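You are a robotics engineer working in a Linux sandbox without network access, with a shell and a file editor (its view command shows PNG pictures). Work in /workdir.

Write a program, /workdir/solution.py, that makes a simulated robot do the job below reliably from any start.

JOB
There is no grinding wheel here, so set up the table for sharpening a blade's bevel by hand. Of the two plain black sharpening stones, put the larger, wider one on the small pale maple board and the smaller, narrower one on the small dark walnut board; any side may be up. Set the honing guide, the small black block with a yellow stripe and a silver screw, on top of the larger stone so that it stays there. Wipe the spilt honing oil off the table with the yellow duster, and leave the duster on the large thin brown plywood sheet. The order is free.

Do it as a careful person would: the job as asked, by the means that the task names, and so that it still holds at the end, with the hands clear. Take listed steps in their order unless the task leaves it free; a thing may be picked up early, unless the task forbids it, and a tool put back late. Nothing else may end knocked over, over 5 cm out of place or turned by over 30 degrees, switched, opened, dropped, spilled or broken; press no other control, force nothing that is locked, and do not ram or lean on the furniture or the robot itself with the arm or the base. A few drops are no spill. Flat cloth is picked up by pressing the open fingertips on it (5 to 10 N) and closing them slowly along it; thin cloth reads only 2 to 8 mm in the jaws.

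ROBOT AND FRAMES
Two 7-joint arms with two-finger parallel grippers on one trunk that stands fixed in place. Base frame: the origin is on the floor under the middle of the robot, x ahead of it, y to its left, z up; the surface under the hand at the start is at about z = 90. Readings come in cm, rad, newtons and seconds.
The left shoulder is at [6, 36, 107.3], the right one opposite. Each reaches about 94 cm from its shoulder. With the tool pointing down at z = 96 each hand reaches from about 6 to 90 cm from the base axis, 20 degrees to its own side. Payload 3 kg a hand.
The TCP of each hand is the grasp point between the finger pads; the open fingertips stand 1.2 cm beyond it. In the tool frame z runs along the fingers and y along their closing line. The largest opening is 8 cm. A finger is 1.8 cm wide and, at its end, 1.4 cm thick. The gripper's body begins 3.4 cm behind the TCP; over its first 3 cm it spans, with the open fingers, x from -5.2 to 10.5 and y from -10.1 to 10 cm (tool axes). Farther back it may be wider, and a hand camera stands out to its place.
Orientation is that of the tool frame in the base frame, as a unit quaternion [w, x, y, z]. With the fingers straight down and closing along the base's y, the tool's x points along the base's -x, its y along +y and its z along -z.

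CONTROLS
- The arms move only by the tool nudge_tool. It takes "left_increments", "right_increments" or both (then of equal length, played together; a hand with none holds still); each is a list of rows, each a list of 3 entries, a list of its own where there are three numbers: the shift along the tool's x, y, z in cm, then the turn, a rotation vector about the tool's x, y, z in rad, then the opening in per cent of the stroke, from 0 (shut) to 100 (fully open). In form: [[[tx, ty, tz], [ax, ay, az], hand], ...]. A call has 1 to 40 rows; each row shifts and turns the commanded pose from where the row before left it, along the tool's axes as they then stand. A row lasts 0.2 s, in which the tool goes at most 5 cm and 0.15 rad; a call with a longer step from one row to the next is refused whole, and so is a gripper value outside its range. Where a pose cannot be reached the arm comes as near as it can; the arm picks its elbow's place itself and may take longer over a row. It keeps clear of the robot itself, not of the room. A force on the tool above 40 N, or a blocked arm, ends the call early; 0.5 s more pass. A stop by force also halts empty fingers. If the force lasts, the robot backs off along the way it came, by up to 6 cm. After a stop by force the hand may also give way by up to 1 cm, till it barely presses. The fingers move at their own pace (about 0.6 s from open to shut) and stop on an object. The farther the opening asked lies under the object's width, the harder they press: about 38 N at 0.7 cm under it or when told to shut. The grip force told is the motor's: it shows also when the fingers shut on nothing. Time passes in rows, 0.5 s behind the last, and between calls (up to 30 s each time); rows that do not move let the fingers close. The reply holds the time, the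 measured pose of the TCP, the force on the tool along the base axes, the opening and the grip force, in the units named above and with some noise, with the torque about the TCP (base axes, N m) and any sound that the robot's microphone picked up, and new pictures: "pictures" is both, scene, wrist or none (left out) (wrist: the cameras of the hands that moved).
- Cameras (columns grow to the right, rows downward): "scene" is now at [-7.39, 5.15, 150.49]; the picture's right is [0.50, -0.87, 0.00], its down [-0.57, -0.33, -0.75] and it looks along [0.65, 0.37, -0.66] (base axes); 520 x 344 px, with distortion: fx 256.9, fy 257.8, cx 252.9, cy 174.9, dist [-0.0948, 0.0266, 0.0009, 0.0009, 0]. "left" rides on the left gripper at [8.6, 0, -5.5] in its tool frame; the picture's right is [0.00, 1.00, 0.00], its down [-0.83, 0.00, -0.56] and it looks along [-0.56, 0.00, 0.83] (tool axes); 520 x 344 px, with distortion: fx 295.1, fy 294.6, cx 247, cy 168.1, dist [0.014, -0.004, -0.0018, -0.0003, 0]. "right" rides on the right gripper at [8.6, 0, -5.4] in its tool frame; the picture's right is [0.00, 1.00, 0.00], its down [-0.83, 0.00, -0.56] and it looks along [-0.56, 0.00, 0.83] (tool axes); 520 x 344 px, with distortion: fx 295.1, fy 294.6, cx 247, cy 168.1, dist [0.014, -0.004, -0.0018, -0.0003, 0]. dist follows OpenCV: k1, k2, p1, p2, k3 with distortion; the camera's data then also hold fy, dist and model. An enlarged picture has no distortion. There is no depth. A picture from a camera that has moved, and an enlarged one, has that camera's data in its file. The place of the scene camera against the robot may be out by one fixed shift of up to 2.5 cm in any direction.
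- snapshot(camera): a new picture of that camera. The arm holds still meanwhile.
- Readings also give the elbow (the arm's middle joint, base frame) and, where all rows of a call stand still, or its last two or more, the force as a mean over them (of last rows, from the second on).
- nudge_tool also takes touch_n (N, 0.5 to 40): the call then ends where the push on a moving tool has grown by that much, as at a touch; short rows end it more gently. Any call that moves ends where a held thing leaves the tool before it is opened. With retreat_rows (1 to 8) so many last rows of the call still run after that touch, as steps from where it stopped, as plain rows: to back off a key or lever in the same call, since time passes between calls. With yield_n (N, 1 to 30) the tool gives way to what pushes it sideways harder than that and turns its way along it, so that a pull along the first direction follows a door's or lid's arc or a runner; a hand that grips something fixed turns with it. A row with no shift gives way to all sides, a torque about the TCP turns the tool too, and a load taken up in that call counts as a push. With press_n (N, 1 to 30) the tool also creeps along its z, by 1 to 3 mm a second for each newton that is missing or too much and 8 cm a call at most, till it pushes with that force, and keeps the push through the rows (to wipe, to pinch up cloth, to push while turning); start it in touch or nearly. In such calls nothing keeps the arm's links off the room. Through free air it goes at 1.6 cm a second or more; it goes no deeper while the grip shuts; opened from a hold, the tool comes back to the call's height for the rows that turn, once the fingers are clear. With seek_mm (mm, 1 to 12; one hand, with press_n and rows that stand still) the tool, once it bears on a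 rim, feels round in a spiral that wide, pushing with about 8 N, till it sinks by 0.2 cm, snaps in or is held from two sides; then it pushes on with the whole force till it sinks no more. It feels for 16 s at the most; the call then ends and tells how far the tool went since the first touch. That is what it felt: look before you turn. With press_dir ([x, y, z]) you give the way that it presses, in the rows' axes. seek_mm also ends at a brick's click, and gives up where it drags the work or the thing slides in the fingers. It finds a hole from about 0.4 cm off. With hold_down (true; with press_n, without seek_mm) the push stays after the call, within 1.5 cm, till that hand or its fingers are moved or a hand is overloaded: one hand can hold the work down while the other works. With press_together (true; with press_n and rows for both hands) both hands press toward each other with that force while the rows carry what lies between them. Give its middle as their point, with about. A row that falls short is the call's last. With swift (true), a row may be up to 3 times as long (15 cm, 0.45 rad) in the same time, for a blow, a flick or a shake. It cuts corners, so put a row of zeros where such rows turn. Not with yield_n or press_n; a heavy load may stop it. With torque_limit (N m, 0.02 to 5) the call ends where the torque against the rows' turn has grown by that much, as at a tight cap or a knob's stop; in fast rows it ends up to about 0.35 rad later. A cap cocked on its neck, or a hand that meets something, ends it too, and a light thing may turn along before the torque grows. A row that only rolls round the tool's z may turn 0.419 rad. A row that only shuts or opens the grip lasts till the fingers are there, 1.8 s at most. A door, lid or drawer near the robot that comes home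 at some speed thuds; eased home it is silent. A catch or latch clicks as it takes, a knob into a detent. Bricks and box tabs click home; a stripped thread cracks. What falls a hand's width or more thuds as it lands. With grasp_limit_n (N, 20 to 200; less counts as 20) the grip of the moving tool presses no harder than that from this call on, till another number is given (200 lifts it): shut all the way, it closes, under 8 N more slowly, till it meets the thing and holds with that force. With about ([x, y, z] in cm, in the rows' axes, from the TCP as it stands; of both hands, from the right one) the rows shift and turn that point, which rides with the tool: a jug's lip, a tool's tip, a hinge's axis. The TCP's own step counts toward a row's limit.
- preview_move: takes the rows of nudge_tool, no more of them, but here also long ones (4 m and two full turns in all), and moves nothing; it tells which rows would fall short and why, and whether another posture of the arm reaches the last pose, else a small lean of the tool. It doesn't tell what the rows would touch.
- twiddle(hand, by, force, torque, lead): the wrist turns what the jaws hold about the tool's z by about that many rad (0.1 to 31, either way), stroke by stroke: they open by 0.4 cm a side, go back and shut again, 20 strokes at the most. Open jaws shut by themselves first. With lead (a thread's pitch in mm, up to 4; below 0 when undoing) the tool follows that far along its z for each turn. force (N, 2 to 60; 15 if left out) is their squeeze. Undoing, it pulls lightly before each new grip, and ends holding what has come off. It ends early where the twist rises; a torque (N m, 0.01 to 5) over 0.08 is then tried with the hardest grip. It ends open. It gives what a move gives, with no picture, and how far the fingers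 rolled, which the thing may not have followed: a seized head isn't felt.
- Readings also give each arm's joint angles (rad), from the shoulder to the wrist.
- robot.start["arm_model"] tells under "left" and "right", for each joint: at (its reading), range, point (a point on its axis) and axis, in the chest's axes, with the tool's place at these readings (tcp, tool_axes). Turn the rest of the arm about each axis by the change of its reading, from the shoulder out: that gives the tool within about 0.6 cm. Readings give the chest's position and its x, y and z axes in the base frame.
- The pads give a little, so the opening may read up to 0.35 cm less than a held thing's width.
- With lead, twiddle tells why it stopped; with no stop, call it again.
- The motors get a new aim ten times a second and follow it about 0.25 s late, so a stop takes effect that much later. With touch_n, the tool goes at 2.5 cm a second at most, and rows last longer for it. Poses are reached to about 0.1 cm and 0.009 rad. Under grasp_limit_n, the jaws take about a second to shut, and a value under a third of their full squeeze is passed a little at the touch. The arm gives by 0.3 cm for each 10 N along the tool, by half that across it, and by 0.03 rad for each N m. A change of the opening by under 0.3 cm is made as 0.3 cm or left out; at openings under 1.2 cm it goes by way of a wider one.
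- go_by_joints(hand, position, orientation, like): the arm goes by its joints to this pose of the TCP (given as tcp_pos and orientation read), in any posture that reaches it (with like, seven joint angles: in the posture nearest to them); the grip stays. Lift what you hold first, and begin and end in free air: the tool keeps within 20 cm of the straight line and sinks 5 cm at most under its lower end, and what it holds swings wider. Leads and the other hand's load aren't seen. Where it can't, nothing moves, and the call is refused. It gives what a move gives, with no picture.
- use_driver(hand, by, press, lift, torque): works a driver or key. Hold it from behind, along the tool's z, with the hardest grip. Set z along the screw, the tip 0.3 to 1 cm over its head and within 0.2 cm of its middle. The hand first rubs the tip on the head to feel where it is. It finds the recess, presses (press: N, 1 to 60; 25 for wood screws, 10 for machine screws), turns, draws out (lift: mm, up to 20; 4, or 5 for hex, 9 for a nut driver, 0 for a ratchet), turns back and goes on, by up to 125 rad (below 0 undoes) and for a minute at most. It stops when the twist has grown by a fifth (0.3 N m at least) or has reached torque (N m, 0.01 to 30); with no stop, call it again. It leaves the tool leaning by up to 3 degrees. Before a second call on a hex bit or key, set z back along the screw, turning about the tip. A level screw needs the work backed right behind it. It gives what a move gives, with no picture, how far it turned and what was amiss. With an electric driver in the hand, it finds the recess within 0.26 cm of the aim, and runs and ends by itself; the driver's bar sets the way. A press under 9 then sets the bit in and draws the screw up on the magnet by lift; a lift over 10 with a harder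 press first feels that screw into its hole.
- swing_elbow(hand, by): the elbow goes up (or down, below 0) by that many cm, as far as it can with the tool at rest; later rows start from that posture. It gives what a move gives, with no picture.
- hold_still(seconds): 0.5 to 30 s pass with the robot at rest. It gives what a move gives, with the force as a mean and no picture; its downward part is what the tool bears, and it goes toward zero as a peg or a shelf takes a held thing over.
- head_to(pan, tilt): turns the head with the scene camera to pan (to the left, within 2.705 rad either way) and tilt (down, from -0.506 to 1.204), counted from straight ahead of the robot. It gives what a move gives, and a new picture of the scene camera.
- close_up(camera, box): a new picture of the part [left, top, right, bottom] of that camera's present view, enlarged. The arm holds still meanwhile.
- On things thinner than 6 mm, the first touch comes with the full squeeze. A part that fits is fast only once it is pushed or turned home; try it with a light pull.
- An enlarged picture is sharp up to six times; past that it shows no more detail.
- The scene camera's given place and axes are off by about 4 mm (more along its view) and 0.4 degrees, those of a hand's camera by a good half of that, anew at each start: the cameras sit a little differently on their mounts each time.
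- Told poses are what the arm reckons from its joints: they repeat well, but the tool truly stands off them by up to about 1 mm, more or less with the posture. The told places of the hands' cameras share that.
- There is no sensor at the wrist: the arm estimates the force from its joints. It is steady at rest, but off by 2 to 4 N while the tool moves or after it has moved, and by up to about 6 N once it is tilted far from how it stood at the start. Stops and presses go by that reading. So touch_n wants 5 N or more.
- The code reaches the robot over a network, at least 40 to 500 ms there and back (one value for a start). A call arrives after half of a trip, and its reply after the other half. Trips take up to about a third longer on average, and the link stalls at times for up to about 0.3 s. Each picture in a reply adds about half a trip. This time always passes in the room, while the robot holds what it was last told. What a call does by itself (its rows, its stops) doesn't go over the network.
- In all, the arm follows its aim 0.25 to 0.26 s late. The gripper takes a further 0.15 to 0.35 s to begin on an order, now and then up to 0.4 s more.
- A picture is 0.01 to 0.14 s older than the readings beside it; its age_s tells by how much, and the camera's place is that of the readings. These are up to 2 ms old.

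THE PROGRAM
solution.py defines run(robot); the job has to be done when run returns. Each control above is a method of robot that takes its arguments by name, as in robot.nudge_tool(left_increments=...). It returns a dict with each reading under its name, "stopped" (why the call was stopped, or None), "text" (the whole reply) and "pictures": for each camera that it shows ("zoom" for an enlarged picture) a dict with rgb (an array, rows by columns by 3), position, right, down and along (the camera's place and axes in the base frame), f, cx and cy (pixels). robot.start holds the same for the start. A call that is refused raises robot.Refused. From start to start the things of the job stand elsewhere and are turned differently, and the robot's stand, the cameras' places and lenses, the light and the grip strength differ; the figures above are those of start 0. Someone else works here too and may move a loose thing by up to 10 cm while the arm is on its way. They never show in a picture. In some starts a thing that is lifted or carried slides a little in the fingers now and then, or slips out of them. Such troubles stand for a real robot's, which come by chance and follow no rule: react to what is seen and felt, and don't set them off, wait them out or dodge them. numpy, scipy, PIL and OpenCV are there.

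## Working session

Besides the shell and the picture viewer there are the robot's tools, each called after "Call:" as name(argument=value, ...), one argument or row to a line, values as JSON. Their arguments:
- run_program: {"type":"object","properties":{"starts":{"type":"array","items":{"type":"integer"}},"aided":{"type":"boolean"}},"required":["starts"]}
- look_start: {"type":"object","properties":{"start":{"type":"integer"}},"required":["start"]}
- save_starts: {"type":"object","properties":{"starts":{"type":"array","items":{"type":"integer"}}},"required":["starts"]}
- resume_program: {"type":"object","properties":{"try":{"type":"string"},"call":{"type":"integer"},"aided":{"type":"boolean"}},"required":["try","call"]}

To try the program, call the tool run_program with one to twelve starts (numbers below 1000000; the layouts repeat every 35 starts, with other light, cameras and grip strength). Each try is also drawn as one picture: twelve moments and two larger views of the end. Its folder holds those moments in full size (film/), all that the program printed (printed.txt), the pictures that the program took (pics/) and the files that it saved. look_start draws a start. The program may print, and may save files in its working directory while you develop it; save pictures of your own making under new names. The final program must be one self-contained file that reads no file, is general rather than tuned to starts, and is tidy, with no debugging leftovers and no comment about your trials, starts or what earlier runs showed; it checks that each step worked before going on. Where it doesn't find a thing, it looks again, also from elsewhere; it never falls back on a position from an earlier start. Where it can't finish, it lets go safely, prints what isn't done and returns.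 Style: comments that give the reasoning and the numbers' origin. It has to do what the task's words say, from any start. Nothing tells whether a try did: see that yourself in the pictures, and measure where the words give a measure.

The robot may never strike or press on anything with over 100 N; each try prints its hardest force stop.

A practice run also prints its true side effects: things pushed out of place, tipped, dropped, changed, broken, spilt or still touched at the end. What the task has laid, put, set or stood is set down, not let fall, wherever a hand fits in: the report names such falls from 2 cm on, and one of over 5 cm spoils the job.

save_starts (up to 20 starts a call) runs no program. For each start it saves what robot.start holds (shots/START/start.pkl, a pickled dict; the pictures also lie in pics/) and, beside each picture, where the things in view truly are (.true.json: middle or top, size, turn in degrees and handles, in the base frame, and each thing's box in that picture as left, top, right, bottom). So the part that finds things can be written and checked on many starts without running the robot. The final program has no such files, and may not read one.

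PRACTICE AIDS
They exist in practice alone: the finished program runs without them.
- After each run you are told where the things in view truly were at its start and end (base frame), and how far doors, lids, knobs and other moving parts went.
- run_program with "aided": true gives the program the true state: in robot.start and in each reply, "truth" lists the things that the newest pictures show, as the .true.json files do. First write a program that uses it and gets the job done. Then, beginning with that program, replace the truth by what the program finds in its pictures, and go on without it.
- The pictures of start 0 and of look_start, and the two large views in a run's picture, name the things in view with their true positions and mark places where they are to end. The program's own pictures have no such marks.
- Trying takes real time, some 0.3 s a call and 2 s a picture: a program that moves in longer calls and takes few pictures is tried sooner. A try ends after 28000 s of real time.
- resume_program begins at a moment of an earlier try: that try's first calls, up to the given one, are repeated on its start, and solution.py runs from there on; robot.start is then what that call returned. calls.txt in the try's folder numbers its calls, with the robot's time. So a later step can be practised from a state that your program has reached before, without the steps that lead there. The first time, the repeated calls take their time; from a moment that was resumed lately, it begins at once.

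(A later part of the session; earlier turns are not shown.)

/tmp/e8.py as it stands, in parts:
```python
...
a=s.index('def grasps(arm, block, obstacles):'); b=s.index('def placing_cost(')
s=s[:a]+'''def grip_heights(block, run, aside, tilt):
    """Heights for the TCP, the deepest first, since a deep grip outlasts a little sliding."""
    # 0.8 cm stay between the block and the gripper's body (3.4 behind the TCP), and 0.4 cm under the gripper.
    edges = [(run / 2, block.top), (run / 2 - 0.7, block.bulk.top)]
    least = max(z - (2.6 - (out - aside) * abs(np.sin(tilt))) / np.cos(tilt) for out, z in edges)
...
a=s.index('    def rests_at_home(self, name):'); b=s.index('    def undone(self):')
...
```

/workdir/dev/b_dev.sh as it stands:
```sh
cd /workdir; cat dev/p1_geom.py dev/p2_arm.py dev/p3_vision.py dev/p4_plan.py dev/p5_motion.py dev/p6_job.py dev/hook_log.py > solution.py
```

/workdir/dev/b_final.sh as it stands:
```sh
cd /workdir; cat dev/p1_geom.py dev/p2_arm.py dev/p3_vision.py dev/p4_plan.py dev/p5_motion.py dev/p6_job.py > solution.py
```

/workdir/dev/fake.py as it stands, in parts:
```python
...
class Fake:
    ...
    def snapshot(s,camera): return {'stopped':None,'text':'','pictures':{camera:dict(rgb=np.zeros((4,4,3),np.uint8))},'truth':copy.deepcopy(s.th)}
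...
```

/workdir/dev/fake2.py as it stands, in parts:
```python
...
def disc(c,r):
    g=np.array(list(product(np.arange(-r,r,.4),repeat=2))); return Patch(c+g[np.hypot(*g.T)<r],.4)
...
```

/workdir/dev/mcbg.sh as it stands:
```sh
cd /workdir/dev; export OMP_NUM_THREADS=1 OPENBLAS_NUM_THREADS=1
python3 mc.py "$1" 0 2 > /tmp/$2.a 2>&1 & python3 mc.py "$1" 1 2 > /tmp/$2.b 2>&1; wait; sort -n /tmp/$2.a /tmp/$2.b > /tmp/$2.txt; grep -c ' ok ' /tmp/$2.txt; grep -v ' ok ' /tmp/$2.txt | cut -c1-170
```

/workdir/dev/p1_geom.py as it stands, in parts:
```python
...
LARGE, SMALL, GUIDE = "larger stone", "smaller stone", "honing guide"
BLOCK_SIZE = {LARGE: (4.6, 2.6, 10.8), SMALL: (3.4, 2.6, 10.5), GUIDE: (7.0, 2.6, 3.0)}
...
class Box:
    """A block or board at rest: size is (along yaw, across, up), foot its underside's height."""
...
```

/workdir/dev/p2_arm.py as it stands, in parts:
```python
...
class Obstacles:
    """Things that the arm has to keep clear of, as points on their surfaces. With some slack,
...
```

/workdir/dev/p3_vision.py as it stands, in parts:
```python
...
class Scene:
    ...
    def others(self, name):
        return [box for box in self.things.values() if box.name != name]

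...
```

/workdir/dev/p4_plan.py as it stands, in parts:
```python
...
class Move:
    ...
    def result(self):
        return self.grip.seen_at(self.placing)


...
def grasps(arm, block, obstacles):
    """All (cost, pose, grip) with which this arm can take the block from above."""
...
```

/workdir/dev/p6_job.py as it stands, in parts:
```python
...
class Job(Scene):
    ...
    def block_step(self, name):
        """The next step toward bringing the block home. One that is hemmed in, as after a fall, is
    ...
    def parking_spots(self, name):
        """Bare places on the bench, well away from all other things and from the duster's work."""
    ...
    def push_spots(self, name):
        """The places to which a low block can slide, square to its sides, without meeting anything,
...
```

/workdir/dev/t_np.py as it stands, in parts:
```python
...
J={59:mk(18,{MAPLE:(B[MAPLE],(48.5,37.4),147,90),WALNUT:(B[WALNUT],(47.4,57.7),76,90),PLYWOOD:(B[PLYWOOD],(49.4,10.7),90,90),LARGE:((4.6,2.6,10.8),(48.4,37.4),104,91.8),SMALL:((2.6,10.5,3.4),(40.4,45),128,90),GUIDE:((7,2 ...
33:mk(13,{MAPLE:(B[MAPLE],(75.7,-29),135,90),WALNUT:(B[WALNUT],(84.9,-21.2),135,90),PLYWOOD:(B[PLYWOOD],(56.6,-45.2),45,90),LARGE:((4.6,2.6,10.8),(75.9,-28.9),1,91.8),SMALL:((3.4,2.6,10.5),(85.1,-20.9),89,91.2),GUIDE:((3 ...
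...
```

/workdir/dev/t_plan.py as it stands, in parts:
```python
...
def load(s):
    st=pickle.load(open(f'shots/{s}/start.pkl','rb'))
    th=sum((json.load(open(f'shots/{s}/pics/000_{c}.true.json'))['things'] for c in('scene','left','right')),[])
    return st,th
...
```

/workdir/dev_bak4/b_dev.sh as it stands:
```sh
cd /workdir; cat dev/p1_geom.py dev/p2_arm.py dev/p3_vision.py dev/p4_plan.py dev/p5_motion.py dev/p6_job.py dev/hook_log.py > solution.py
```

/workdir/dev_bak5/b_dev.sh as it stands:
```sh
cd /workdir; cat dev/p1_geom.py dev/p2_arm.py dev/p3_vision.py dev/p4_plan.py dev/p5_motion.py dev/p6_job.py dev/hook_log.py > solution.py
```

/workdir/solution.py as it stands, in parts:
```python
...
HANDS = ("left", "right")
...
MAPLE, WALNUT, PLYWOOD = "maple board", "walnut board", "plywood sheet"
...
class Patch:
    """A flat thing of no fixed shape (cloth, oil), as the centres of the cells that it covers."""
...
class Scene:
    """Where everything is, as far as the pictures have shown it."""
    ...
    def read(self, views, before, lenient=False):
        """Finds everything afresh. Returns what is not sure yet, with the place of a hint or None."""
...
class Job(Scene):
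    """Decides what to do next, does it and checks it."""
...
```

```bash
cd /workdir && for s in 33 59; do cat runs/013_start$s/printed.txt | head; grep -n -i -B2 -A5 'left the tool' runs/013_start$s/calls.txt | cut -c1-200 | head -30; wc -l runs/013_start$s/calls.txt; head -3 runs/013_start$s/calls.txt | cut -c1-250; done
```

```text
Trouble: the right hand stopped in row 12 (right hand): the held thing left the tool; the commanded pose is now the measured one.
Not done: the honing guide is not on the larger stone.
178 runs/013_start33/calls.txt
1 1.2 s hold_still
2 2.6 s hold_still
3 4.0 s go_by_joints
Trouble: the left hand stopped in row 5 (left hand): the held thing left the tool; the commanded pose is now the measured one.
Not done: the smaller stone is not on the walnut board.
198 runs/013_start59/calls.txt
1 1.2 s hold_still
2 2.3 s hold_still
3 3.6 s go_by_joints
```

```bash
cd /workdir; for s in 33 59; do echo == $s; awk '{printf "%s:%s:%s ",$1,$2,substr($4,1,5)}' runs/013_start$s/calls.txt | cut -d' ' -f95-150; done; ls runs/013_start33 runs/013_start33/pics | head -30; grep -c '' /tmp/mc3.txt; grep push /tmp/mc3.txt | cut -c1-150
```

```text
== 33
95:261.6:nudge 96:268.2:go_by 97:268.5:snaps 98:270.6:nudge 99:275.2:nudge 100:275.5:snaps 101:278.6:nudge 102:279.9:hold_ 103:281.2:hold_ 104:283.1:go_by 105:285.8:go_by 106:286.2:snaps 107:288.8:nudge 108:289.1:snaps 109:291.3:nudge 110:291.6:snaps 111:293.3:nudge 112:293.6:snaps 113:294.2:snaps 114:296.7:nudge 115:297.0:snaps 116:300.0:nudge 117:300.3:snaps 118:310.6:go_by 119:312.9:go_by 120:313.2:snaps 121:315.3:nudge 122:319.9:nudge 123:320.2:snaps 124:324.9:nudge 125:325.2:snaps 126:328.0:nudge 127:329.6:nudge 128:332.8:nudge 129:334.2:hold_ 130:335.6:hold_ 131:337.8:nudge 132:339.8:nudge 133:342.2:go_by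 134:345.0:go_by 135:345.3:snaps 136:348.8:nudge 137:349.1:snaps 138:351.3:nudge 139:351.6:snaps 140:353.2:nudge 141:353.6:snaps 142:354.1:snaps 143:357.4:nudge 144:357.7:snaps 145:360.0:nudge 146:360.3:snaps 147:389.3:hold_ 148:390.6:hold_ 149:392.4:go_by 150:394.4:go_by
== 59
95:233.3:nudge 96:234.4:hold_ 97:236.3:nudge 98:238.4:nudge 99:239.5:hold_ 100:241.4:go_by 101:243.3:go_by 102:243.5:snaps 103:245.9:nudge 104:246.1:snaps 105:248.1:nudge 106:248.2:snaps 107:249.7:nudge 108:249.9:snaps 109:250.2:snaps 110:252.6:nudge 111:252.7:snaps 112:254.7:nudge 113:254.9:snaps 114:271.6:go_by 115:274.1:go_by 116:274.3:snaps 117:276.2:nudge 118:277.8:nudge 119:277.9:snaps 120:282.5:nudge 121:282.7:snaps 122:285.6:nudge 123:287.1:nudge 124:291.2:nudge 125:291.3:snaps 126:292.5:nudge 127:297.1:nudge 128:299.7:nudge 129:301.6:nudge 130:304.0:nudge 131:304.2:snaps 132:306.1:nudge 133:311.7:go_by 134:311.9:snaps 135:313.7:nudge 136:318.1:nudge 137:318.3:snaps 138:322.9:nudge 139:323.0:snaps 140:326.6:nudge 141:328.1:nudge 142:333.9:nudge 143:334.0:snaps 144:335.8:nudge 145:340.3:nudge 146:342.8:nudge 147:344.7:nudge 148:347.2:nudge 149:347.3:snaps 150:349.3:nudge
runs/013_start33:
calls.txt
film
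film.png
pics
printed.txt
solution.py

runs/013_start33/pics:
000_left.json
000_left.png
000_right.json
000_right.png
000_scene.json
000_scene.png
006_left.json
006_left.png
008_left.json
008_left.png
011_left.json
011_left.png
012_right.json
012_right.png
014_right.json
014_right.png
017_right.json
017_right.png
019_right.json
019_right.png
023_right.json
70
40 ok sm (2.6, 10.5, 3.4) [81 10] z90.0 46s l:sm-push l:sm l:ho
49 ok sm (10.5, 3.4, 2.6) [58 12] z90.0 54s du l:sm-push l:sm l:la l:ho
53 ok ho (7.0, 2.6, 3.0) [50 36] z90.0 140s l:la-park l:ho-push l:ho-park l:la l:ho
```

```bash
cd /workdir && python3 - <<'E'
import pickle
b=pickle.load(open('shots/33/start.pkl','rb')); c=pickle.load(open('shots/24/start.pkl','rb'))
print(b['arm_model']['left']['point'][0],c['arm_model']['left']['point'][0], b['chest position'],c['chest position'])
lit={k:b[k] for k in ('arm_model','chest position','chest axes')}
open('dev/hook_resume.py','w').write('''
# ---------------- development only: lets the program begin in the middle of an earlier try
_BASE=%r
_run2=run
def run(robot):
    st=dict(robot.start); print('keys',[k for k in _BASE if k in st], list(st.get('pictures') or {}))
    for k,v in _BASE.items(): st.setdefault(k,v)
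    st['pictures']={h: robot.snapshot(camera=h)['pictures'][h] for h in HANDS}
    class R:
        start=st; Refused=robot.Refused
        def __getattr__(s,n): return getattr(robot,n)
    old=Scene.read_oil
    def ro(self,views):
        old(self,views)
        if self.spill is None:
            g=np.stack(np.meshgrid(*[np.arange(-2,2,.4)]*2),-1).reshape(-1,2)
            self.spill=Patch(g+(self.things[MAPLE].xy+self.things[WALNUT].xy)/2,.4)
    Scene.read_oil=lambda self,views: ro(self,views) if self.spill is None else None
    _run2(R())
'''%lit)
E
echo 'cd /workdir; sh dev/b_dev.sh; cat dev/hook_resume.py >> solution.py' > dev/b_resume.sh; sh dev/b_resume.sh; python3 -c "import ast;ast.parse(open('/workdir/solution.py').read())"; cat dev/t_np2.py | head -30; cd dev && timeout 500 python3 t_np2.py
```

```text
[6.0, 36.0, 0.0] [6.0, 36.0, 0.0] [0.0, 0.0, 107.29] [0.01, 0.01, 107.3]
from t_np import *
from mc import solve
for k,name in((59,SMALL),(33,GUIDE)):
    j=J[k]; j.footing+=10; j.retake.add(name); j.goal=name; t=time.time(); print(k,solve(j,np.random.default_rng(0)),j.to_do(),time.time()-t)
59 ['l:la-park', 'l:sm', 'l:la', 'l:ho'] [] 67.84822988510132
33 ['r:ho-push', 'r:ho'] [] 28.55289101600647
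```

Call:
resume_program(
  try="013_start33",
  call=150,
  aided=true,
)

```text
start 33: the program ran to its end; ended at 489 s after 50 calls; force stops 0; side effects: none; picture: runs/016_start33/film.png
truly, at the start (base frame, cm): sharpening stone middle [38.3, -27.0, 95.4], turned -147.0 degrees; figured maple sample middle [75.7, -29.0, 90.9], turned -135.0 degrees; sharpening stone middle [76.7, -12.2, 95.2], turned 75.0 degrees; walnut cover plate middle [84.9, -21.2, 90.6], turned -135.0 degrees; honing guide middle [62.0, -24.0, 92.2], turned 171.0 degrees; yellow duster middle [97.0, 2.0, 90.4], its own corners [[94.3, 17.8, 90.6], [81.8, 0.3, 90.5], [99.7, -13.0, 90.5], [112.4, 3.5, 90.6]], 96% lying open; thin plywood offcut middle [56.6, -45.2, 90.3], turned -45.0 degrees
truly, at the end (base frame, cm): sharpening stone middle [75.9, -28.9, 97.2], turned 1.0 degrees; figured maple sample middle [75.7, -29.0, 90.9], turned -135.0 degrees; sharpening stone middle [85.1, -20.9, 96.4], turned 89.0 degrees; walnut cover plate middle [84.9, -21.2, 90.6], turned -135.0 degrees; honing guide middle [68.1, -18.1, 91.3], turned -157.0 degrees; yellow duster middle [57.9, -44.1, 92.5], its own corners [[56.3, -46.2, 91.8], [48.8, -44.9, 92.5], [51.3, -42.8, 90.9], [61.1, -45.0, 90.9]], 28% lying open; thin plywood offcut middle [56.6, -45.2, 90.3], turned -45.0 degrees
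truly, parts that move: bevel tongue turns from 0 (shut) to 175 (open) degrees: 9 at the start, 9 to 9 on the way, 9 at the end
keys ['arm_model', 'chest position', 'chest axes'] []
Not done: the honing guide is not on the larger stone.
```

Call:
resume_program(
  try="013_start59",
  call=101,
  aided=true,
)

```text
start 59: the program ran to its end; ended at 413 s after 95 calls; force stops 0; side effects: none; picture: runs/017_start59/film.png
truly, at the start (base frame, cm): sharpening stone middle [33.8, 8.8, 95.4], turned 101.0 degrees; figured maple sample middle [48.5, 37.4, 90.9], turned 57.0 degrees; sharpening stone middle [26.5, 51.0, 95.2], turned 20.0 degrees; walnut cover plate middle [47.4, 57.7, 90.6], turned -14.0 degrees; honing guide middle [27.5, 10.0, 92.2], turned -79.0 degrees; yellow duster middle [47.2, 75.2, 90.5], its own corners [[34.0, 84.3, 90.6], [38.3, 63.2, 90.4], [59.4, 66.2, 90.5], [57.1, 87.1, 90.6]], 94% lying open; thin plywood offcut middle [49.4, 10.7, 90.3], turned 0.0 degrees
truly, at the end (base frame, cm): sharpening stone middle [48.2, 37.4, 97.2], turned 102.0 degrees; figured maple sample middle [48.5, 37.4, 90.9], turned 57.0 degrees; sharpening stone middle [47.3, 57.7, 92.9], turned -6.0 degrees; walnut cover plate middle [47.4, 57.7, 90.6], turned -14.0 degrees; honing guide middle [48.2, 37.3, 104.8], turned -76.0 degrees; yellow duster middle [48.4, 11.5, 92.8], its own corners [[49.2, 18.6, 90.9], [48.0, 13.1, 90.9], [47.1, 1.2, 90.9], [51.0, 7.1, 91.0]], 27% lying open; thin plywood offcut middle [49.4, 10.7, 90.3], turned 0.0 degrees
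truly, parts that move: bevel tongue turns from 0 (shut) to 175 (open) degrees: 9 at the start, 9 to 9 on the way, 9 at the end; bevel locking knob turns from 0 (shut) to 120 (open) degrees: 0 at the start, 0 to 0 on the way, 0 at the end
keys ['arm_model', 'chest position', 'chest axes'] []
```

```bash
cd /workdir; grep '##\|!!' runs/016_start33/trace.txt | cut -c1-420; echo; grep '## plan\|!!' runs/017_start59/trace.txt | cut -c1-200; cat dev/t_np.py
```

```text
## read 9 ma(75.2 -29.4 90.0 y-45 h1.8)[e-0.5 -0.4 z0.0 a-0 t0] wa(84.2 -21.4 90.0 y-45 h1.2)[e-0.7 -0.2 z0.0 a0 t0] pl(56.1 -45.7 90.0 y45 h0.6)[e-0.5 -0.5 z0.0 a-0 t0] la(75.9 -29.1 91.8 y5 h10.8)[e-0.0 -0.2 z0.0 a4 t0] sm(84.6 -21.3 91.2 y-62 h10.5)[e-0.5 -0.4 z0.0 a29 t0] ho(68.1 -19.1 90.0 y-68 h2.6)[e0.0 -1.0 z0.0 a-1 t90] cloth 142 [ 57.50349493 -45.12018038] oil 0.0 unsure []
## plan NoneType None   
## read 7 ma(75.3 -29.4 90.0 y-43 h1.8)[e-0.4 -0.4 z0.0 a2 t0] wa(84.2 -21.4 90.0 y-45 h1.2)[e-0.7 -0.2 z0.0 a0 t0] pl(56.1 -45.7 90.0 y45 h0.6)[e-0.5 -0.5 z0.0 a-0 t0] la(75.9 -29.1 91.8 y4 h10.8)[e-0.0 -0.2 z0.0 a3 t0] sm(84.6 -21.3 91.2 y-61 h10.5)[e-0.5 -0.4 z0.0 a30 t0] ho(67.8 -19.3 90.0 y-66 h2.6)[e-0.3 -1.2 z0.0 a1 t90] cloth 142 [ 57.6009009  -45.13243243] oil 0.0 unsure []
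## plan NoneType None   
## read 7 ma(75.2 -29.5 90.0 y-45 h1.8)[e-0.5 -0.5 z0.0 a0 t0] wa(84.2 -21.4 90.0 y-45 h1.2)[e-0.7 -0.2 z0.0 a0 t0] pl(56.1 -45.6 90.0 y45 h0.6)[e-0.5 -0.4 z0.0 a0 t0] la(75.9 -29.2 91.8 y3 h10.8)[e-0.0 -0.3 z0.0 a2 t0] sm(84.6 -21.2 91.2 y-62 h10.5)[e-0.5 -0.3 z0.0 a29 t0] ho(67.7 -19.3 90.0 y-65 h2.6)[e-0.4 -1.2 z0.0 a2 t90] cloth 142 [ 57.59007892 -45.14363021] oil 0.0 unsure []
## plan NoneType None   

## plan Move smaller stone 5.3 left ('sm(47.4 57.8 91.2 y-27 h3.4)[e7.0 12.8 z1.2 a25 t90]', array([41.13, 45.62, 93.71,  0.63, -0.21]))
## plan Move larger stone 0.5 left ('la(48.8 37.1 91.8 y-78 h10.8)[e15.0 28.3 z1.8 a1 t0]', array([34.05,  8.74, 98.4 ,  0.21, -0.21]))
## plan Move honing guide 2.1 left ('ho(48.4 37.4 102.6 y-78 h3.0)[e20.9 27.4 z12.6 a1 t0]', array([27.79,  9.18, 92.28, -1.38, -0.21]))
## plan NoneType honing guide   
import sys; sys.argv=['x']
from fake2 import *
def mk(k,things,cloth_a,cloth_c,first):
    f=Fake(k); j=Job(f); j.things={n:Box(n,s,np.array(xy),np.radians(y),ft) for n,(s,xy,y,ft) in things.items()}
    j.cloth=disc(j.things[PLYWOOD].xy,7); j.oil=Patch([],.1); j.spill=disc(np.array(cloth_c)+turned(np.radians(cloth_a))[:2,:2]@(-15.4,-18.5),3)
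    j.bench=cv2.convexHull(np.array([*first,cloth_c,j.spill.xy,*(j.things[n].xy for n in BOARD_SIZE)],np.float32)); return j
B=BOARD_SIZE
J={59:mk(18,{MAPLE:(B[MAPLE],(48.5,37.4),147,90),WALNUT:(B[WALNUT],(47.4,57.7),76,90),PLYWOOD:(B[PLYWOOD],(49.4,10.7),90,90),LARGE:((4.6,2.6,10.8),(48.4,37.4),104,91.8),SMALL:((2.6,10.5,3.4),(40.4,45),128,90),GUIDE:((7,2.6,3),(27.5,10),-79,90)},0,(47.2,75.2),[(33.8,8.8),(26.5,51),(27.5,10)]),
33:mk(13,{MAPLE:(B[MAPLE],(75.7,-29),135,90),WALNUT:(B[WALNUT],(84.9,-21.2),135,90),PLYWOOD:(B[PLYWOOD],(56.6,-45.2),45,90),LARGE:((4.6,2.6,10.8),(75.9,-28.9),1,91.8),SMALL:((3.4,2.6,10.5),(85.1,-20.9),89,91.2),GUIDE:((3.0,7.0,2.6),(68.1,-18.6),113,90)},-45,(97,2),[(38.3,-27),(76.7,-12.2),(62,-24)])}
if __name__=='__main__':
  for k,name in((59,SMALL),(33,GUIDE)):
    j=J[k]; print(k,len(j.home_spots(name)),len(j.parking_spots(name)))
    for gone in ([],[LARGE],[SMALL] if k==33 else [GUIDE],[MAPLE],[LARGE,MAPLE]):
        ob=Obstacles([b for b in j.others(name) if b.name not in gone])
        print(' without',gone,[(a.hand[0],round(c,1),round(np.degrees(p[3])),round(np.degrees(p[4]))) for a in j.arms for c,p,g in grasps(a,j.things[name],ob)][:7])
    t=time.time(); m=j.block_step(name); print(' step',m and (m.grip.block.name,m.result.xy),time.time()-t)
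```

View /workdir/runs/016_start33/film.png

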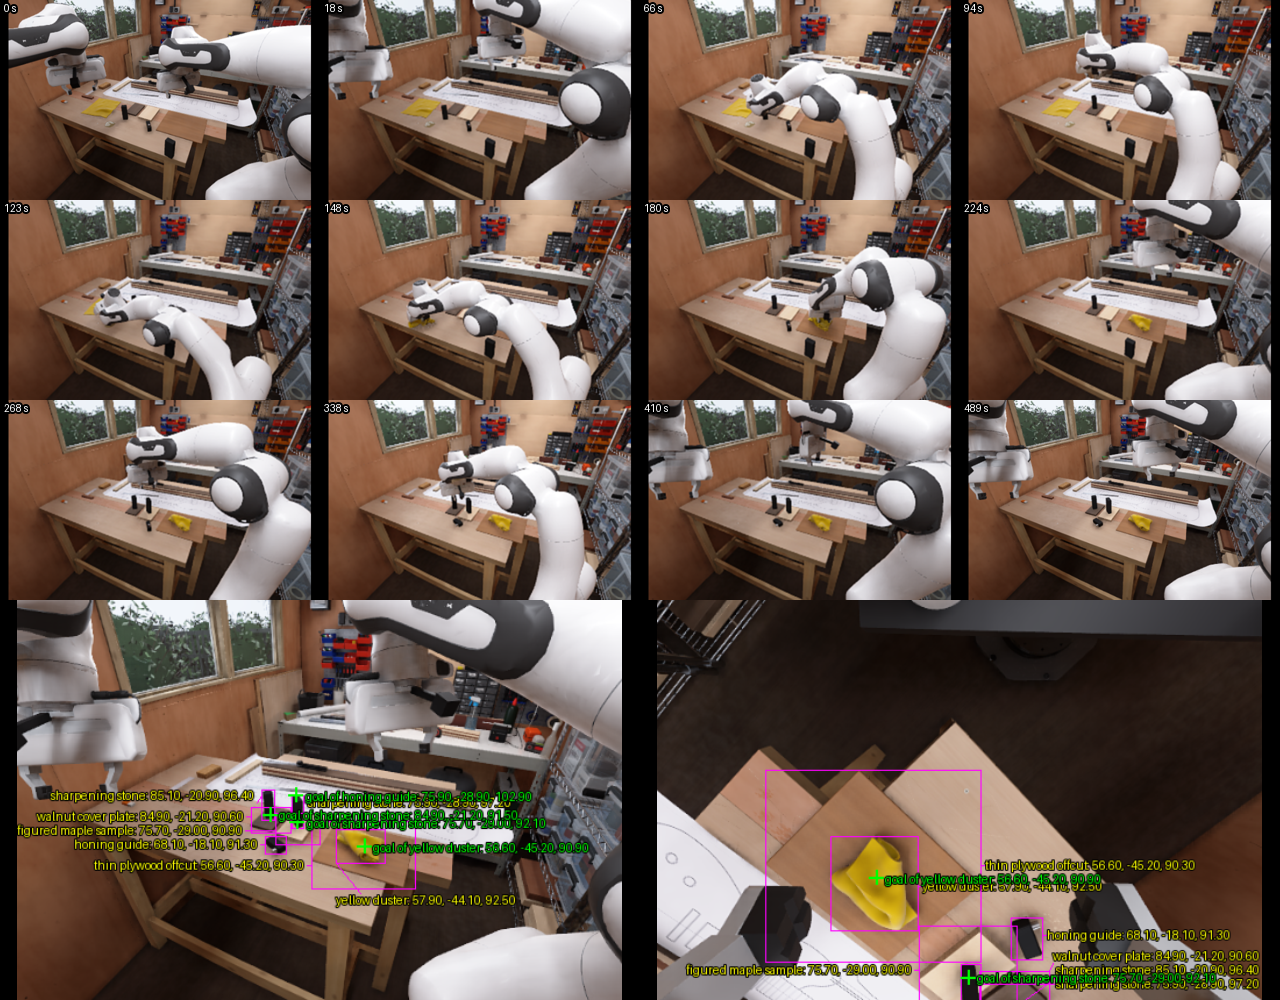

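```bash
cd /workdir/dev && cat > t_np3.py <<'E'
from t_np import *
log=pickle.load(open('/workdir/runs/016_start33/log.pkl','rb'))
th=[e for e in log if e['extra'] and e['extra']['things']][0]['extra']['things']
j=J[33]; j.footing+=10; j.things={n:Box(n,*v) for n,v in th.items()}
j.cloth=disc(np.array([57.5,-45.1]),7)
if __name__=='__main__':
  for n,b in j.things.items(): print(n,b.size,b.xy.round(1),round(np.degrees(b.yaw)),b.foot)
  for label,bench in(('full',j.bench),('resumed',cv2.convexHull(np.array([t.xy for t in(*j.things.values(),j.cloth)],np.float32)))):
    j.bench=bench; name=GUIDE; j.retake=set()
    print(label,'parking',[len(j.parking_spots(n)) for n in BLOCK_SIZE],'push',[(p.xy-j.things[name].xy).round(1).tolist() for p in j.push_spots(name)])
    for gone in ([],[LARGE],[SMALL],[MAPLE],[LARGE,MAPLE]):
        ob=Obstacles([b for b in j.others(name) if b.name not in gone])
        print(' without',gone,[(a.hand[0],round(c,1),round(np.degrees(p[3])),round(np.degrees(p[4]))) for a in j.arms for c,p,g in grasps(a,j.things[name],ob)][:7])
    t=time.time(); m=j.block_step(name); print(' step',type(m).__name__,m and (m.result.name,m.result.xy),time.time()-t)
E
timeout 550 python3 t_np3.py
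```

```text
maple board (15.0, 10.0, 1.8) [ 75.2 -29.4] 135 90.0
walnut board (14.0, 9.0, 1.2) [ 84.2 -21.4] 135 90.0
plywood sheet (28.0, 23.0, 0.6) [ 56.1 -45.7] 45 90.0
larger stone (4.6, 2.6, 10.8) [ 75.9 -29.1] 5 91.8
smaller stone (3.4, 2.6, 10.5) [ 84.6 -21.3] 118 91.2
honing guide (3.0, 7.0, 2.6) [ 68.1 -19.1] 112 90.0
full parking [178, 185, 174] push [[-0.8, 1.9], [-1.5, 3.7], [-2.3, 5.6], [-3.0, 7.4], [-3.8, 9.3], [-4.5, 11.1], [-1.9, -0.8], [-3.7, -1.5], [-5.6, -2.3], [-7.4, -3.0], [-9.3, -3.8], [-11.1, -4.5], [1.9, 0.8], [3.7, 1.5], [5.6, 2.3]]
 without [] []
 without ['larger stone'] []
 without ['smaller stone'] []
 without ['maple board'] [('l', 4.5, -158, -39)]
 without ['larger stone', 'maple board'] [('l', 2.8, -158, -39), ('l', 2.8, -158, -31), ('r', 0.0, 22, 0), ('r', 0.4, 202, 0), ('r', 0.9, 22, -12), ('r', 0.9, 22, 12), ('r', 1.3, 202, -12)]
 step Push ('honing guide', array([ 60.72589152, -22.1462225 ])) 22.522246599197388
resumed parking [0, 0, 0] push [[-0.8, 1.9], [-1.5, 3.7], [-2.3, 5.6], [-3.0, 7.4], [-3.8, 9.3], [-4.5, 11.1], [-1.9, -0.8], [-3.7, -1.5], [-5.6, -2.3], [-7.4, -3.0], [-9.3, -3.8], [-11.1, -4.5], [1.9, 0.8], [3.7, 1.5], [5.6, 2.3]]
 without [] []
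 without ['larger stone'] []
 without ['smaller stone'] []
 without ['maple board'] [('l', 4.5, -158, -39)]
 without ['larger stone', 'maple board'] [('l', 2.8, -158, -39), ('l', 2.8, -158, -31), ('r', 0.0, 22, 0), ('r', 0.4, 202, 0), ('r', 0.9, 22, -12), ('r', 0.9, 22, 12), ('r', 1.3, 202, -12)]
 step NoneType None 10.574109554290771
```

```bash
cd /workdir; python3 - <<'E'
s=open('dev/hook_resume.py').read()
s=s.replace("    _run2(R())","""    ini=Job.__init__
    def i2(self,r):
        ini(self,r); self.bench=cv2.convexHull(np.array(_HULL,np.float32))
    Job.__init__=i2
    _run2(R())""").replace("_run2=run","_HULL=[(38.3,-27),(76.7,-12.2),(62,-24),(97,2),(73,-.2),(75.7,-29),(84.9,-21.2),(56.6,-45.2)]\n_run2=run")
open('dev/hook_resume.py','w').write(s)
E
sh dev/b_resume.sh; python3 -c "import ast;ast.parse(open('/workdir/solution.py').read())"
```

```text
(no output)
```

Call:
resume_program(
  try="013_start33",
  call=150,
  aided=true,
)

```text
start 33: the program ran to its end; ended at 568 s after 79 calls; force stops 0; side effects: none; picture: runs/018_start33/film.png
truly, at the start (base frame, cm): sharpening stone middle [38.3, -27.0, 95.4], turned -147.0 degrees; figured maple sample middle [75.7, -29.0, 90.9], turned -135.0 degrees; sharpening stone middle [76.7, -12.2, 95.2], turned 75.0 degrees; walnut cover plate middle [84.9, -21.2, 90.6], turned -135.0 degrees; honing guide middle [62.0, -24.0, 92.2], turned 171.0 degrees; yellow duster middle [97.0, 2.0, 90.4], its own corners [[94.3, 17.8, 90.6], [81.8, 0.3, 90.5], [99.7, -13.0, 90.5], [112.4, 3.5, 90.6]], 96% lying open; thin plywood offcut middle [56.6, -45.2, 90.3], turned -45.0 degrees
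truly, at the end (base frame, cm): sharpening stone middle [75.9, -28.9, 97.2], turned 1.0 degrees; figured maple sample middle [75.7, -29.0, 90.9], turned -135.0 degrees; sharpening stone middle [85.1, -20.9, 96.4], turned 89.0 degrees; walnut cover plate middle [84.9, -21.2, 90.6], turned -135.0 degrees; honing guide middle [75.5, -28.5, 103.9], turned -91.0 degrees; yellow duster middle [57.9, -44.1, 92.5], its own corners [[56.3, -46.2, 91.8], [48.8, -44.9, 92.5], [51.3, -42.8, 90.9], [61.1, -45.0, 90.9]], 28% lying open; thin plywood offcut middle [56.6, -45.2, 90.3], turned -45.0 degrees
keys ['arm_model', 'chest position', 'chest axes'] []
```

```bash
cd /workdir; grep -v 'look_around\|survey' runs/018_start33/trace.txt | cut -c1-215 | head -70
```

```text
## read 9 ma(75.2 -29.4 90.0 y-44 h1.8)[e-0.5 -0.4 z0.0 a1 t0] wa(84.2 -21.4 90.0 y-44 h1.2)[e-0.7 -0.2 z0.0 a1 t0] pl(56.2 -45.7 90.0 y45 h0.6)[e-0.4 -0.5 z0.0 a0 t0] la(75.9 -29.2 91.8 y1 h10.8)[e-0.0 -0.3 z0.0 a0
## plan Push honing guide 2.2 right ('ho(60.8 -22.4 90.0 y-66 h2.6)[e-7.3 -4.3 z0.0 a1 t90]', array([ 73.64, -16.73,  93.15,  -1.16,   0.  ]))
17 t445 w89 l go_by travel<make_room<take_turn p[55.12, 45.38, 131.0] F[-1.6, 0.6, -0.4] w8.0 el[9.7, 36.7, 139.69] q4 1.611 
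18 t448 w93 r go_by travel<push_block p[71.7, -17.21, 118.96] F[-0.2, 0.6, -0.6] w8.0 el[26.21, -30.19, 132.3] q4 1.152 
## look ho(67.9 -18.8 90.0 y-64 h2.6)[e-0.2 -0.7 z0.0 a3 t90]  
20 t452 w98 r nudge jaws<push_block p[71.7, -17.24, 118.99] F[0.1, 0.5, -1.0] w0.0 el[26.11, -30.19, 132.39] q4 1.154 
21 t453 w100 r nudge play<descend<push_block p[73.27, -16.25, 110.04] F[2.0, 1.2, -0.9] w0.0 el[27.19, -29.8, 131.42] q4 1.311 
22 t461 w108 r nudge play<descend<push_block p[73.32, -16.27, 93.18] F[0.2, 1.7, 0.6] w0.0 el[29.89, -28.99, 128.4] q4 1.55 
23 t466 w116 r nudge play<push_block p[65.26, -20.18, 93.17] F[0.5, 0.2, 1.5] w0.0 el[24.13, -31.0, 133.99] q4 1.962 
24 t467 w117 r nudge play<push_block p[66.08, -19.72, 93.15] F[1.0, 0.4, 0.6] w0.0 el[24.72, -30.8, 133.51] q4 1.927 
25 t470 w119 r nudge play<rise<push_block p[66.2, -19.74, 119.07] F[1.2, -1.1, 0.0] w0.0 el[20.0, -32.09, 136.5] q4 1.492 
26 t472 w122 r nudge jaws<push_block p[66.21, -19.7, 119.05] F[-0.7, -1.0, -0.6] w8.0 el[20.0, -32.09, 136.5] q4 1.492 
## read 7 ma(75.2 -29.4 90.0 y-44 h1.8)[e-0.5 -0.4 z0.0 a1 t0] wa(84.2 -21.4 90.0 y-45 h1.2)[e-0.7 -0.2 z0.0 a-0 t0] pl(56.2 -45.6 90.0 y45 h0.6)[e-0.4 -0.4 z0.0 a0 t0] la(75.9 -29.2 91.8 y2 h10.8)[e0.0 -0.3 z0.0 a1
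## plan Move honing guide 1.3 right ('ho(75.9 -29.2 102.6 y2 h2.6)[e15.2 -7.3 z12.6 a-24 t90]', array([ 60.62, -23.03,  91.6 ,   0.47,   0.  ]))
43 t504 w166 l go_by travel<make_room<take_turn p[55.7, 40.96, 131.07] F[-1.0, 0.6, -0.3] w8.0 el[9.9, 36.31, 139.7] q4 1.604 
44 t507 w169 r go_by travel<pick_up<move_block p[60.63, -23.08, 119.02] F[2.3, 2.0, -0.8] w8.0 el[13.89, -34.1, 138.91] q4 1.768 
## look ho(60.9 -23.1 90.0 y-63 h2.6)[e0.2 -1.2 z0.0 a1 t90]  
46 t509 w173 r nudge play<descend<pick_up p[60.78, -23.09, 109.28] F[-0.8, 1.5, -0.5] w7.19 el[15.0, -33.9, 138.6] q4 1.976 
47 t514 w178 r nudge play<descend<pick_up p[60.89, -22.99, 99.63] F[0.9, -1.7, 1.2] w7.19 el[18.09, -33.39, 137.51] q4 2.105 
## look ho(60.7 -22.9 90.0 y-64 h2.6)[e0.0 -1.0 z0.0 a0 t90]  
49 t519 w184 r nudge play<pick_up<move_block p[60.76, -22.93, 91.58] F[0.1, 0.2, 0.0] w7.19 el[21.7, -32.69, 135.7] q4 2.164 
## look ho(60.7 -22.8 90.0 y-66 h2.6)[e0.0 -0.9 z0.0 a-2 t90]  
51 t522 w189 r nudge jaws<pick_up<move_block p[60.75, -22.93, 91.6] F[-0.1, -0.2, -0.6] w3.19 el[21.7, -32.71, 135.8] q4 2.166 
52 t524 w193 r nudge play<pick_up<move_block p[60.73, -22.87, 94.06] F[0.2, -0.6, -3.1] w3.19 el[20.4, -32.89, 136.4] q4 2.154 
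53 t528 w202 r nudge play<carry<set_down p[70.94, -29.31, 106.71] F[0.1, -0.6, -3.0] w3.19 el[23.8, -34.31, 134.69] q4 1.646 
## look la(76.1 -29.0 91.8 y-1 h10.8)[e0.2 -0.1 z0.0 a-2 t0] HELD ho(70.9 -29.3 105.1 y2 h2.6)[e0.6 -0.4 z-0.1 a-0 t90] 
55 t531 w207 r nudge play<set_down<move_block p[76.11, -29.05, 106.72] F[0.4, 1.3, -2.7] w3.19 el[28.29, -34.01, 131.1] q4 1.375 
56 t536 w216 r nudge play<let_go<set_down p[76.11, -29.04, 104.21] F[1.7, 0.7, -0.4] w3.19 el[28.7, -34.01, 130.7] q4 1.412 stopped in row 21 (right hand): the force on the tool changed by as much as was asked; the 
57 t538 w219 r nudge jaws<let_go<set_down p[76.11, -29.04, 104.22] F[1.7, 0.4, -0.3] w3.91 el[28.7, -34.01, 130.7] q4 1.412 
58 t540 w221 r nudge jaws<let_go<set_down p[76.11, -29.04, 104.22] F[1.6, 0.4, -0.2] w7.41 el[28.7, -34.01, 130.7] q4 1.412 
59 t542 w223 r nudge play<let_go<set_down p[76.1, -29.05, 112.16] F[1.0, 1.0, 0.3] w7.41 el[28.31, -34.01, 131.11] q4 1.236 
## look ho(76.1 -29.2 102.6 y-3 h2.6)[e0.6 -0.7 z0.0 a-2 t90]  
61 t545 w227 r nudge play<rise<move_block p[74.09, -29.17, 119.02] F[1.3, 2.6, -1.1] w7.41 el[27.01, -34.11, 132.2] q4 1.145 
## read 7 ma(75.2 -29.4 90.0 y-44 h1.8)[e-0.5 -0.4 z0.0 a1 t0] wa(84.1 -21.3 90.0 y-44 h1.2)[e-0.8 -0.1 z0.0 a1 t0] pl(56.2 -45.6 90.0 y45 h0.6)[e-0.4 -0.4 z0.0 a0 t0] la(75.9 -29.1 91.8 y8 h10.8)[e-0.0 -0.2 z0.0 a7
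## plan NoneType honing guide   
```

View /workdir/runs/018_start33/film.png

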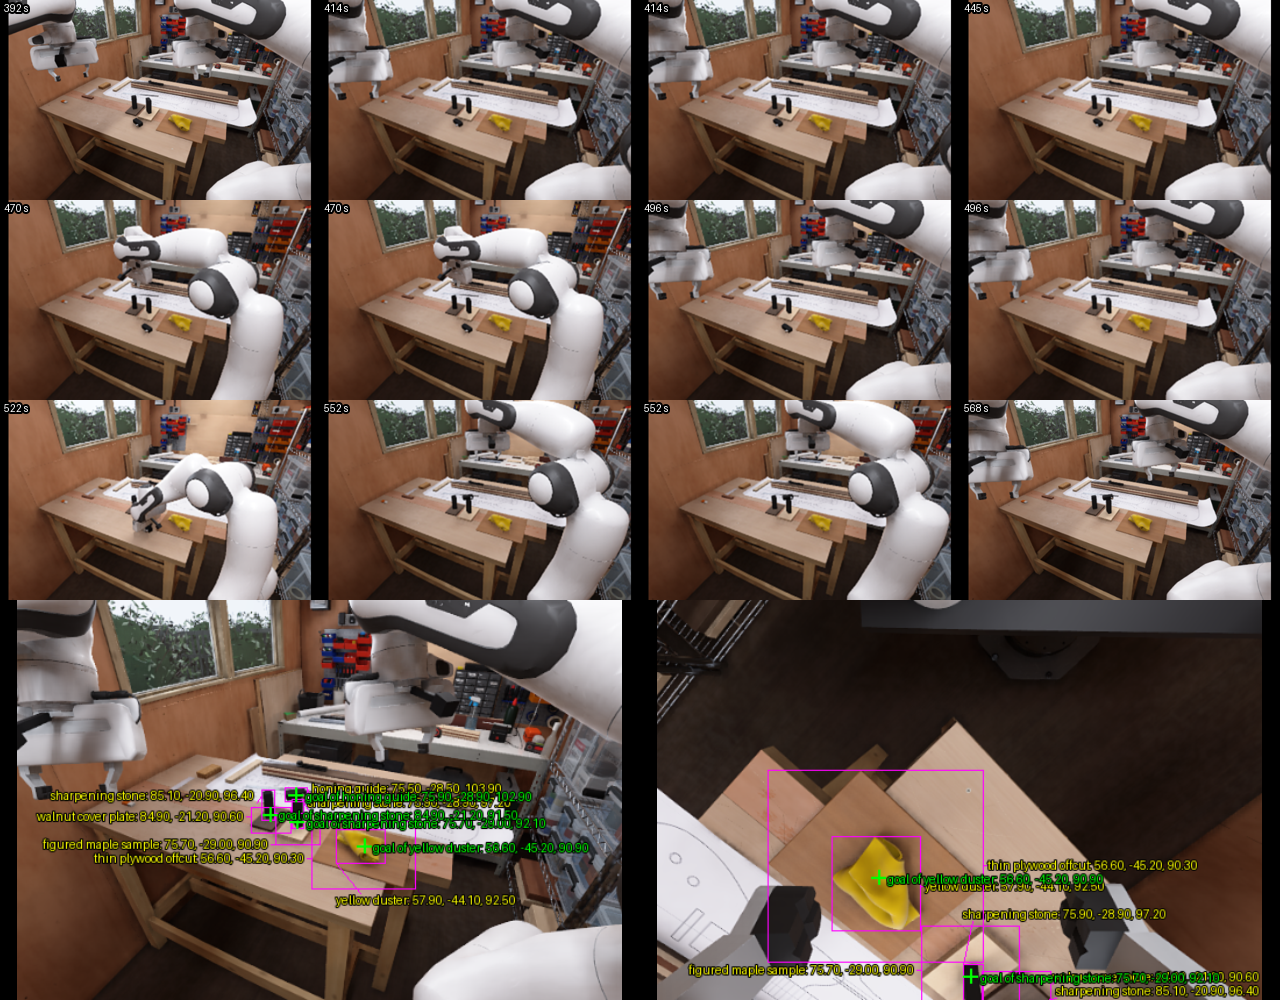

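```bash
cd /workdir; sh dev/b_final.sh; cp solution.py dev/solution_v3.py; (nohup sh dev/mcbg.sh "range(70,140)" mc4 > /tmp/mc4.out 2>&1 &); cat dev/pc.py dev/t_oil.py dev/t_end.py; head -20 dev/fake2.py; ls runs/013_start60/pics | tr '\n' ' ' | cut -c1-900
```

```text
"""pictures of a clean run (no log hook) as log entries"""
from vt import *
def load_pics(d):
    out=[]
    for f in sorted(glob.glob(f'/workdir/runs/{d}/pics/*_*.png')):
        cam=f[:-4].split('_')[-1]
        if cam=='scene': continue
        p=json.load(open(f[:-4]+'.json')); p['rgb']=np.ascontiguousarray(cv2.imread(f)[...,::-1])
        C=np.column_stack([p[k] for k in('right','down','along')]); M=np.column_stack([[0,1,0],[-.829,0,-.559],[-.559,0,.829]])
        A=_R.from_matrix(C@M.T).as_matrix(); pos=np.array(p['position'])-A@[8.6,0,-5.45]; q=_R.from_matrix(A).as_quat()
        out.append(dict(n=int(os.path.basename(f)[:3]),cam=cam,pic=p,tag='',reading={cam+'_tcp_pos':pos,cam+'_orientation':[q[3],*q[:3]],cam+'_gripper_width':8.}))
    return out
from vt import _R
"""oil place before/after, rectified from the survey pictures"""
from vt import *
exec(build('p1_geom','p2_arm','p3_vision'))
sets=sorted(os.path.basename(d) for d in glob.glob('/workdir/runs/'+sys.argv[1])); ims=[]; lab=[]
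for d in sets:
    L=load_log(d); V0,T=balanced(L[1:9],globals()); S=Scene(); S.read(V0,{}) if not L[0]['truth'] else 0
    c=oil_of(L[0]['truth']) if L[0]['truth'] else S.spill.xy
    last=[e for e in L if 'look_around' in e['tag']][-6:]
    for E in (L[3:9],last):
        best=None
        for e in E:
            v=View(e['pic'],mkhand(e)); pl=c+np.stack(np.meshgrid(*[np.arange(-9,9,.1)]*2,indexing='ij'),-1)
            sc=v.sample(v.valid,pl,TABLE).mean()*100-np.linalg.norm(v.position[:2]-c)*.3
            if best is None or sc>best[0]: best=(sc,v.sample(cv2.undistort(e['pic']['rgb'],v.lens,np.array(e['pic']['dist'])),pl,TABLE))
        ims.append(best[1]); lab.append(d[9:])
sheet(ims,'oil.png',cols=8,labels=lab)
"""last survey of a clean run: what is seen, and the pictures with outlines"""
from pc import *
exec(build('p1_geom','p2_arm','p3_vision'))
ims=[];lab=[]
for d in sys.argv[1:]:
    L=load_pics(d); V,T=balanced(L[:8],globals()); S=Scene()
    print(d,' '.join(f"{e['n']}{e['cam'][0]}{e['reading'][e['cam']+'_tcp_pos'][2]:.0f}" for e in L))
    E=[e for e in L if e['reading'][e['cam']+'_tcp_pos'][2]>133][-7:]
    V=[View(e['pic'],mkhand(e)).balance(T[e['cam']]) for e in E]
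    print(list(S.read(V,{}))); [print('  ',n,b.xy.round(1),b.size,round(np.degrees(b.yaw)),b.foot) for n,b in S.things.items()]
    c=S.things[LARGE].centre; k=0
    for e,v in sorted(zip(E,V),key=lambda p:np.linalg.norm(p[1].project(c)-(260,130)))[:3]:
        ims.append(crop(e,v,[S.things[n] for n in BLOCK_SIZE],S=1.6,half=220)); lab.append(d)
sheet(ims,'end.png',cols=3,labels=lab)
"""Kinematic stand-in with random layouts; vision replaced by truth + noise."""
import sys,json,pickle,copy,os,time,io,contextlib,types,traceback
import numpy as np
from scipy.spatial.transform import Rotation as Rot
S=types.ModuleType('S'); sys.modules['S']=S
exec(compile(''.join(open(f'/workdir/dev/{p}.py').read() for p in 'p1_geom p2_arm p3_vision p4_plan p5_motion p6_job'.split()),'sol','exec'),S.__dict__)
from S import *
NM={'honing guide':GUIDE,'figured maple sample':MAPLE,'walnut cover plate':WALNUT,'thin plywood offcut':PLYWOOD}
STANDS=[(0,(57.2,70),0),(0,(52.2,70),8),(0,(47.2,75.2),18),(0,(42.2,80),12),(0,(42.2,80),4),(0,(57.2,80),7)]+[(-45,(93.5,26.7),k) for k in(1,3,9,11,14)]+[(-45,(93.5,5.5),k) for k in(13,16,19)]+[(-45,(93.5,16),2)]
def square(c,yaw,h=10.8):
    g=np.array(list(product(np.arange(-h,h,.4),repeat=2))); return Patch(c+g@turned(yaw)[:2,:2].T,.4)
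def disc(c,r):
    g=np.array(list(product(np.arange(-r,r,.4),repeat=2))); return Patch(c+g[np.hypot(*g.T)<r],.4)
def apart(a,b,gap):
    return max(a.inset(b.surface(.7)).max(),b.inset(a.surface(.7)).max())<-gap
class Fake:
    class Refused(Exception): pass
    def __init__(s,n):
        s.rng=r=np.random.default_rng(n); s.notes=[]; s.B={}
        if n<20:
000_left.json 000_left.png 000_right.json 000_right.png 000_scene.json 000_scene.png 007_right.json 007_right.png 009_right.json 009_right.png 011_right.json 011_right.png 012_left.json 012_left.png 015_left.json 015_left.png 017_left.json 017_left.png 019_left.json 019_left.png 023_left.json 023_left.png 027_left.json 027_left.png 029_left.json 029_left.png 034_left.json 034_left.png 042_left.json 042_left.png 049_left.json 049_left.png 052_left.json 052_left.png 083_left.json 083_left.png 086_left.json 086_left.png 088_left.json 088_left.png 090_left.json 090_left.png 091_right.json 091_right.png 093_right.json 093_right.png 095_right.json 095_right.png 100_left.json 100_left.png 103_left.json 103_left.png 106_left.json 106_left.png 110_left.json 110_left.png 117_left.json 117_left.png 122_right.json 122_right.png 125_right.json 125_right.png 128_right.json 128_right.png 138_right.json
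```

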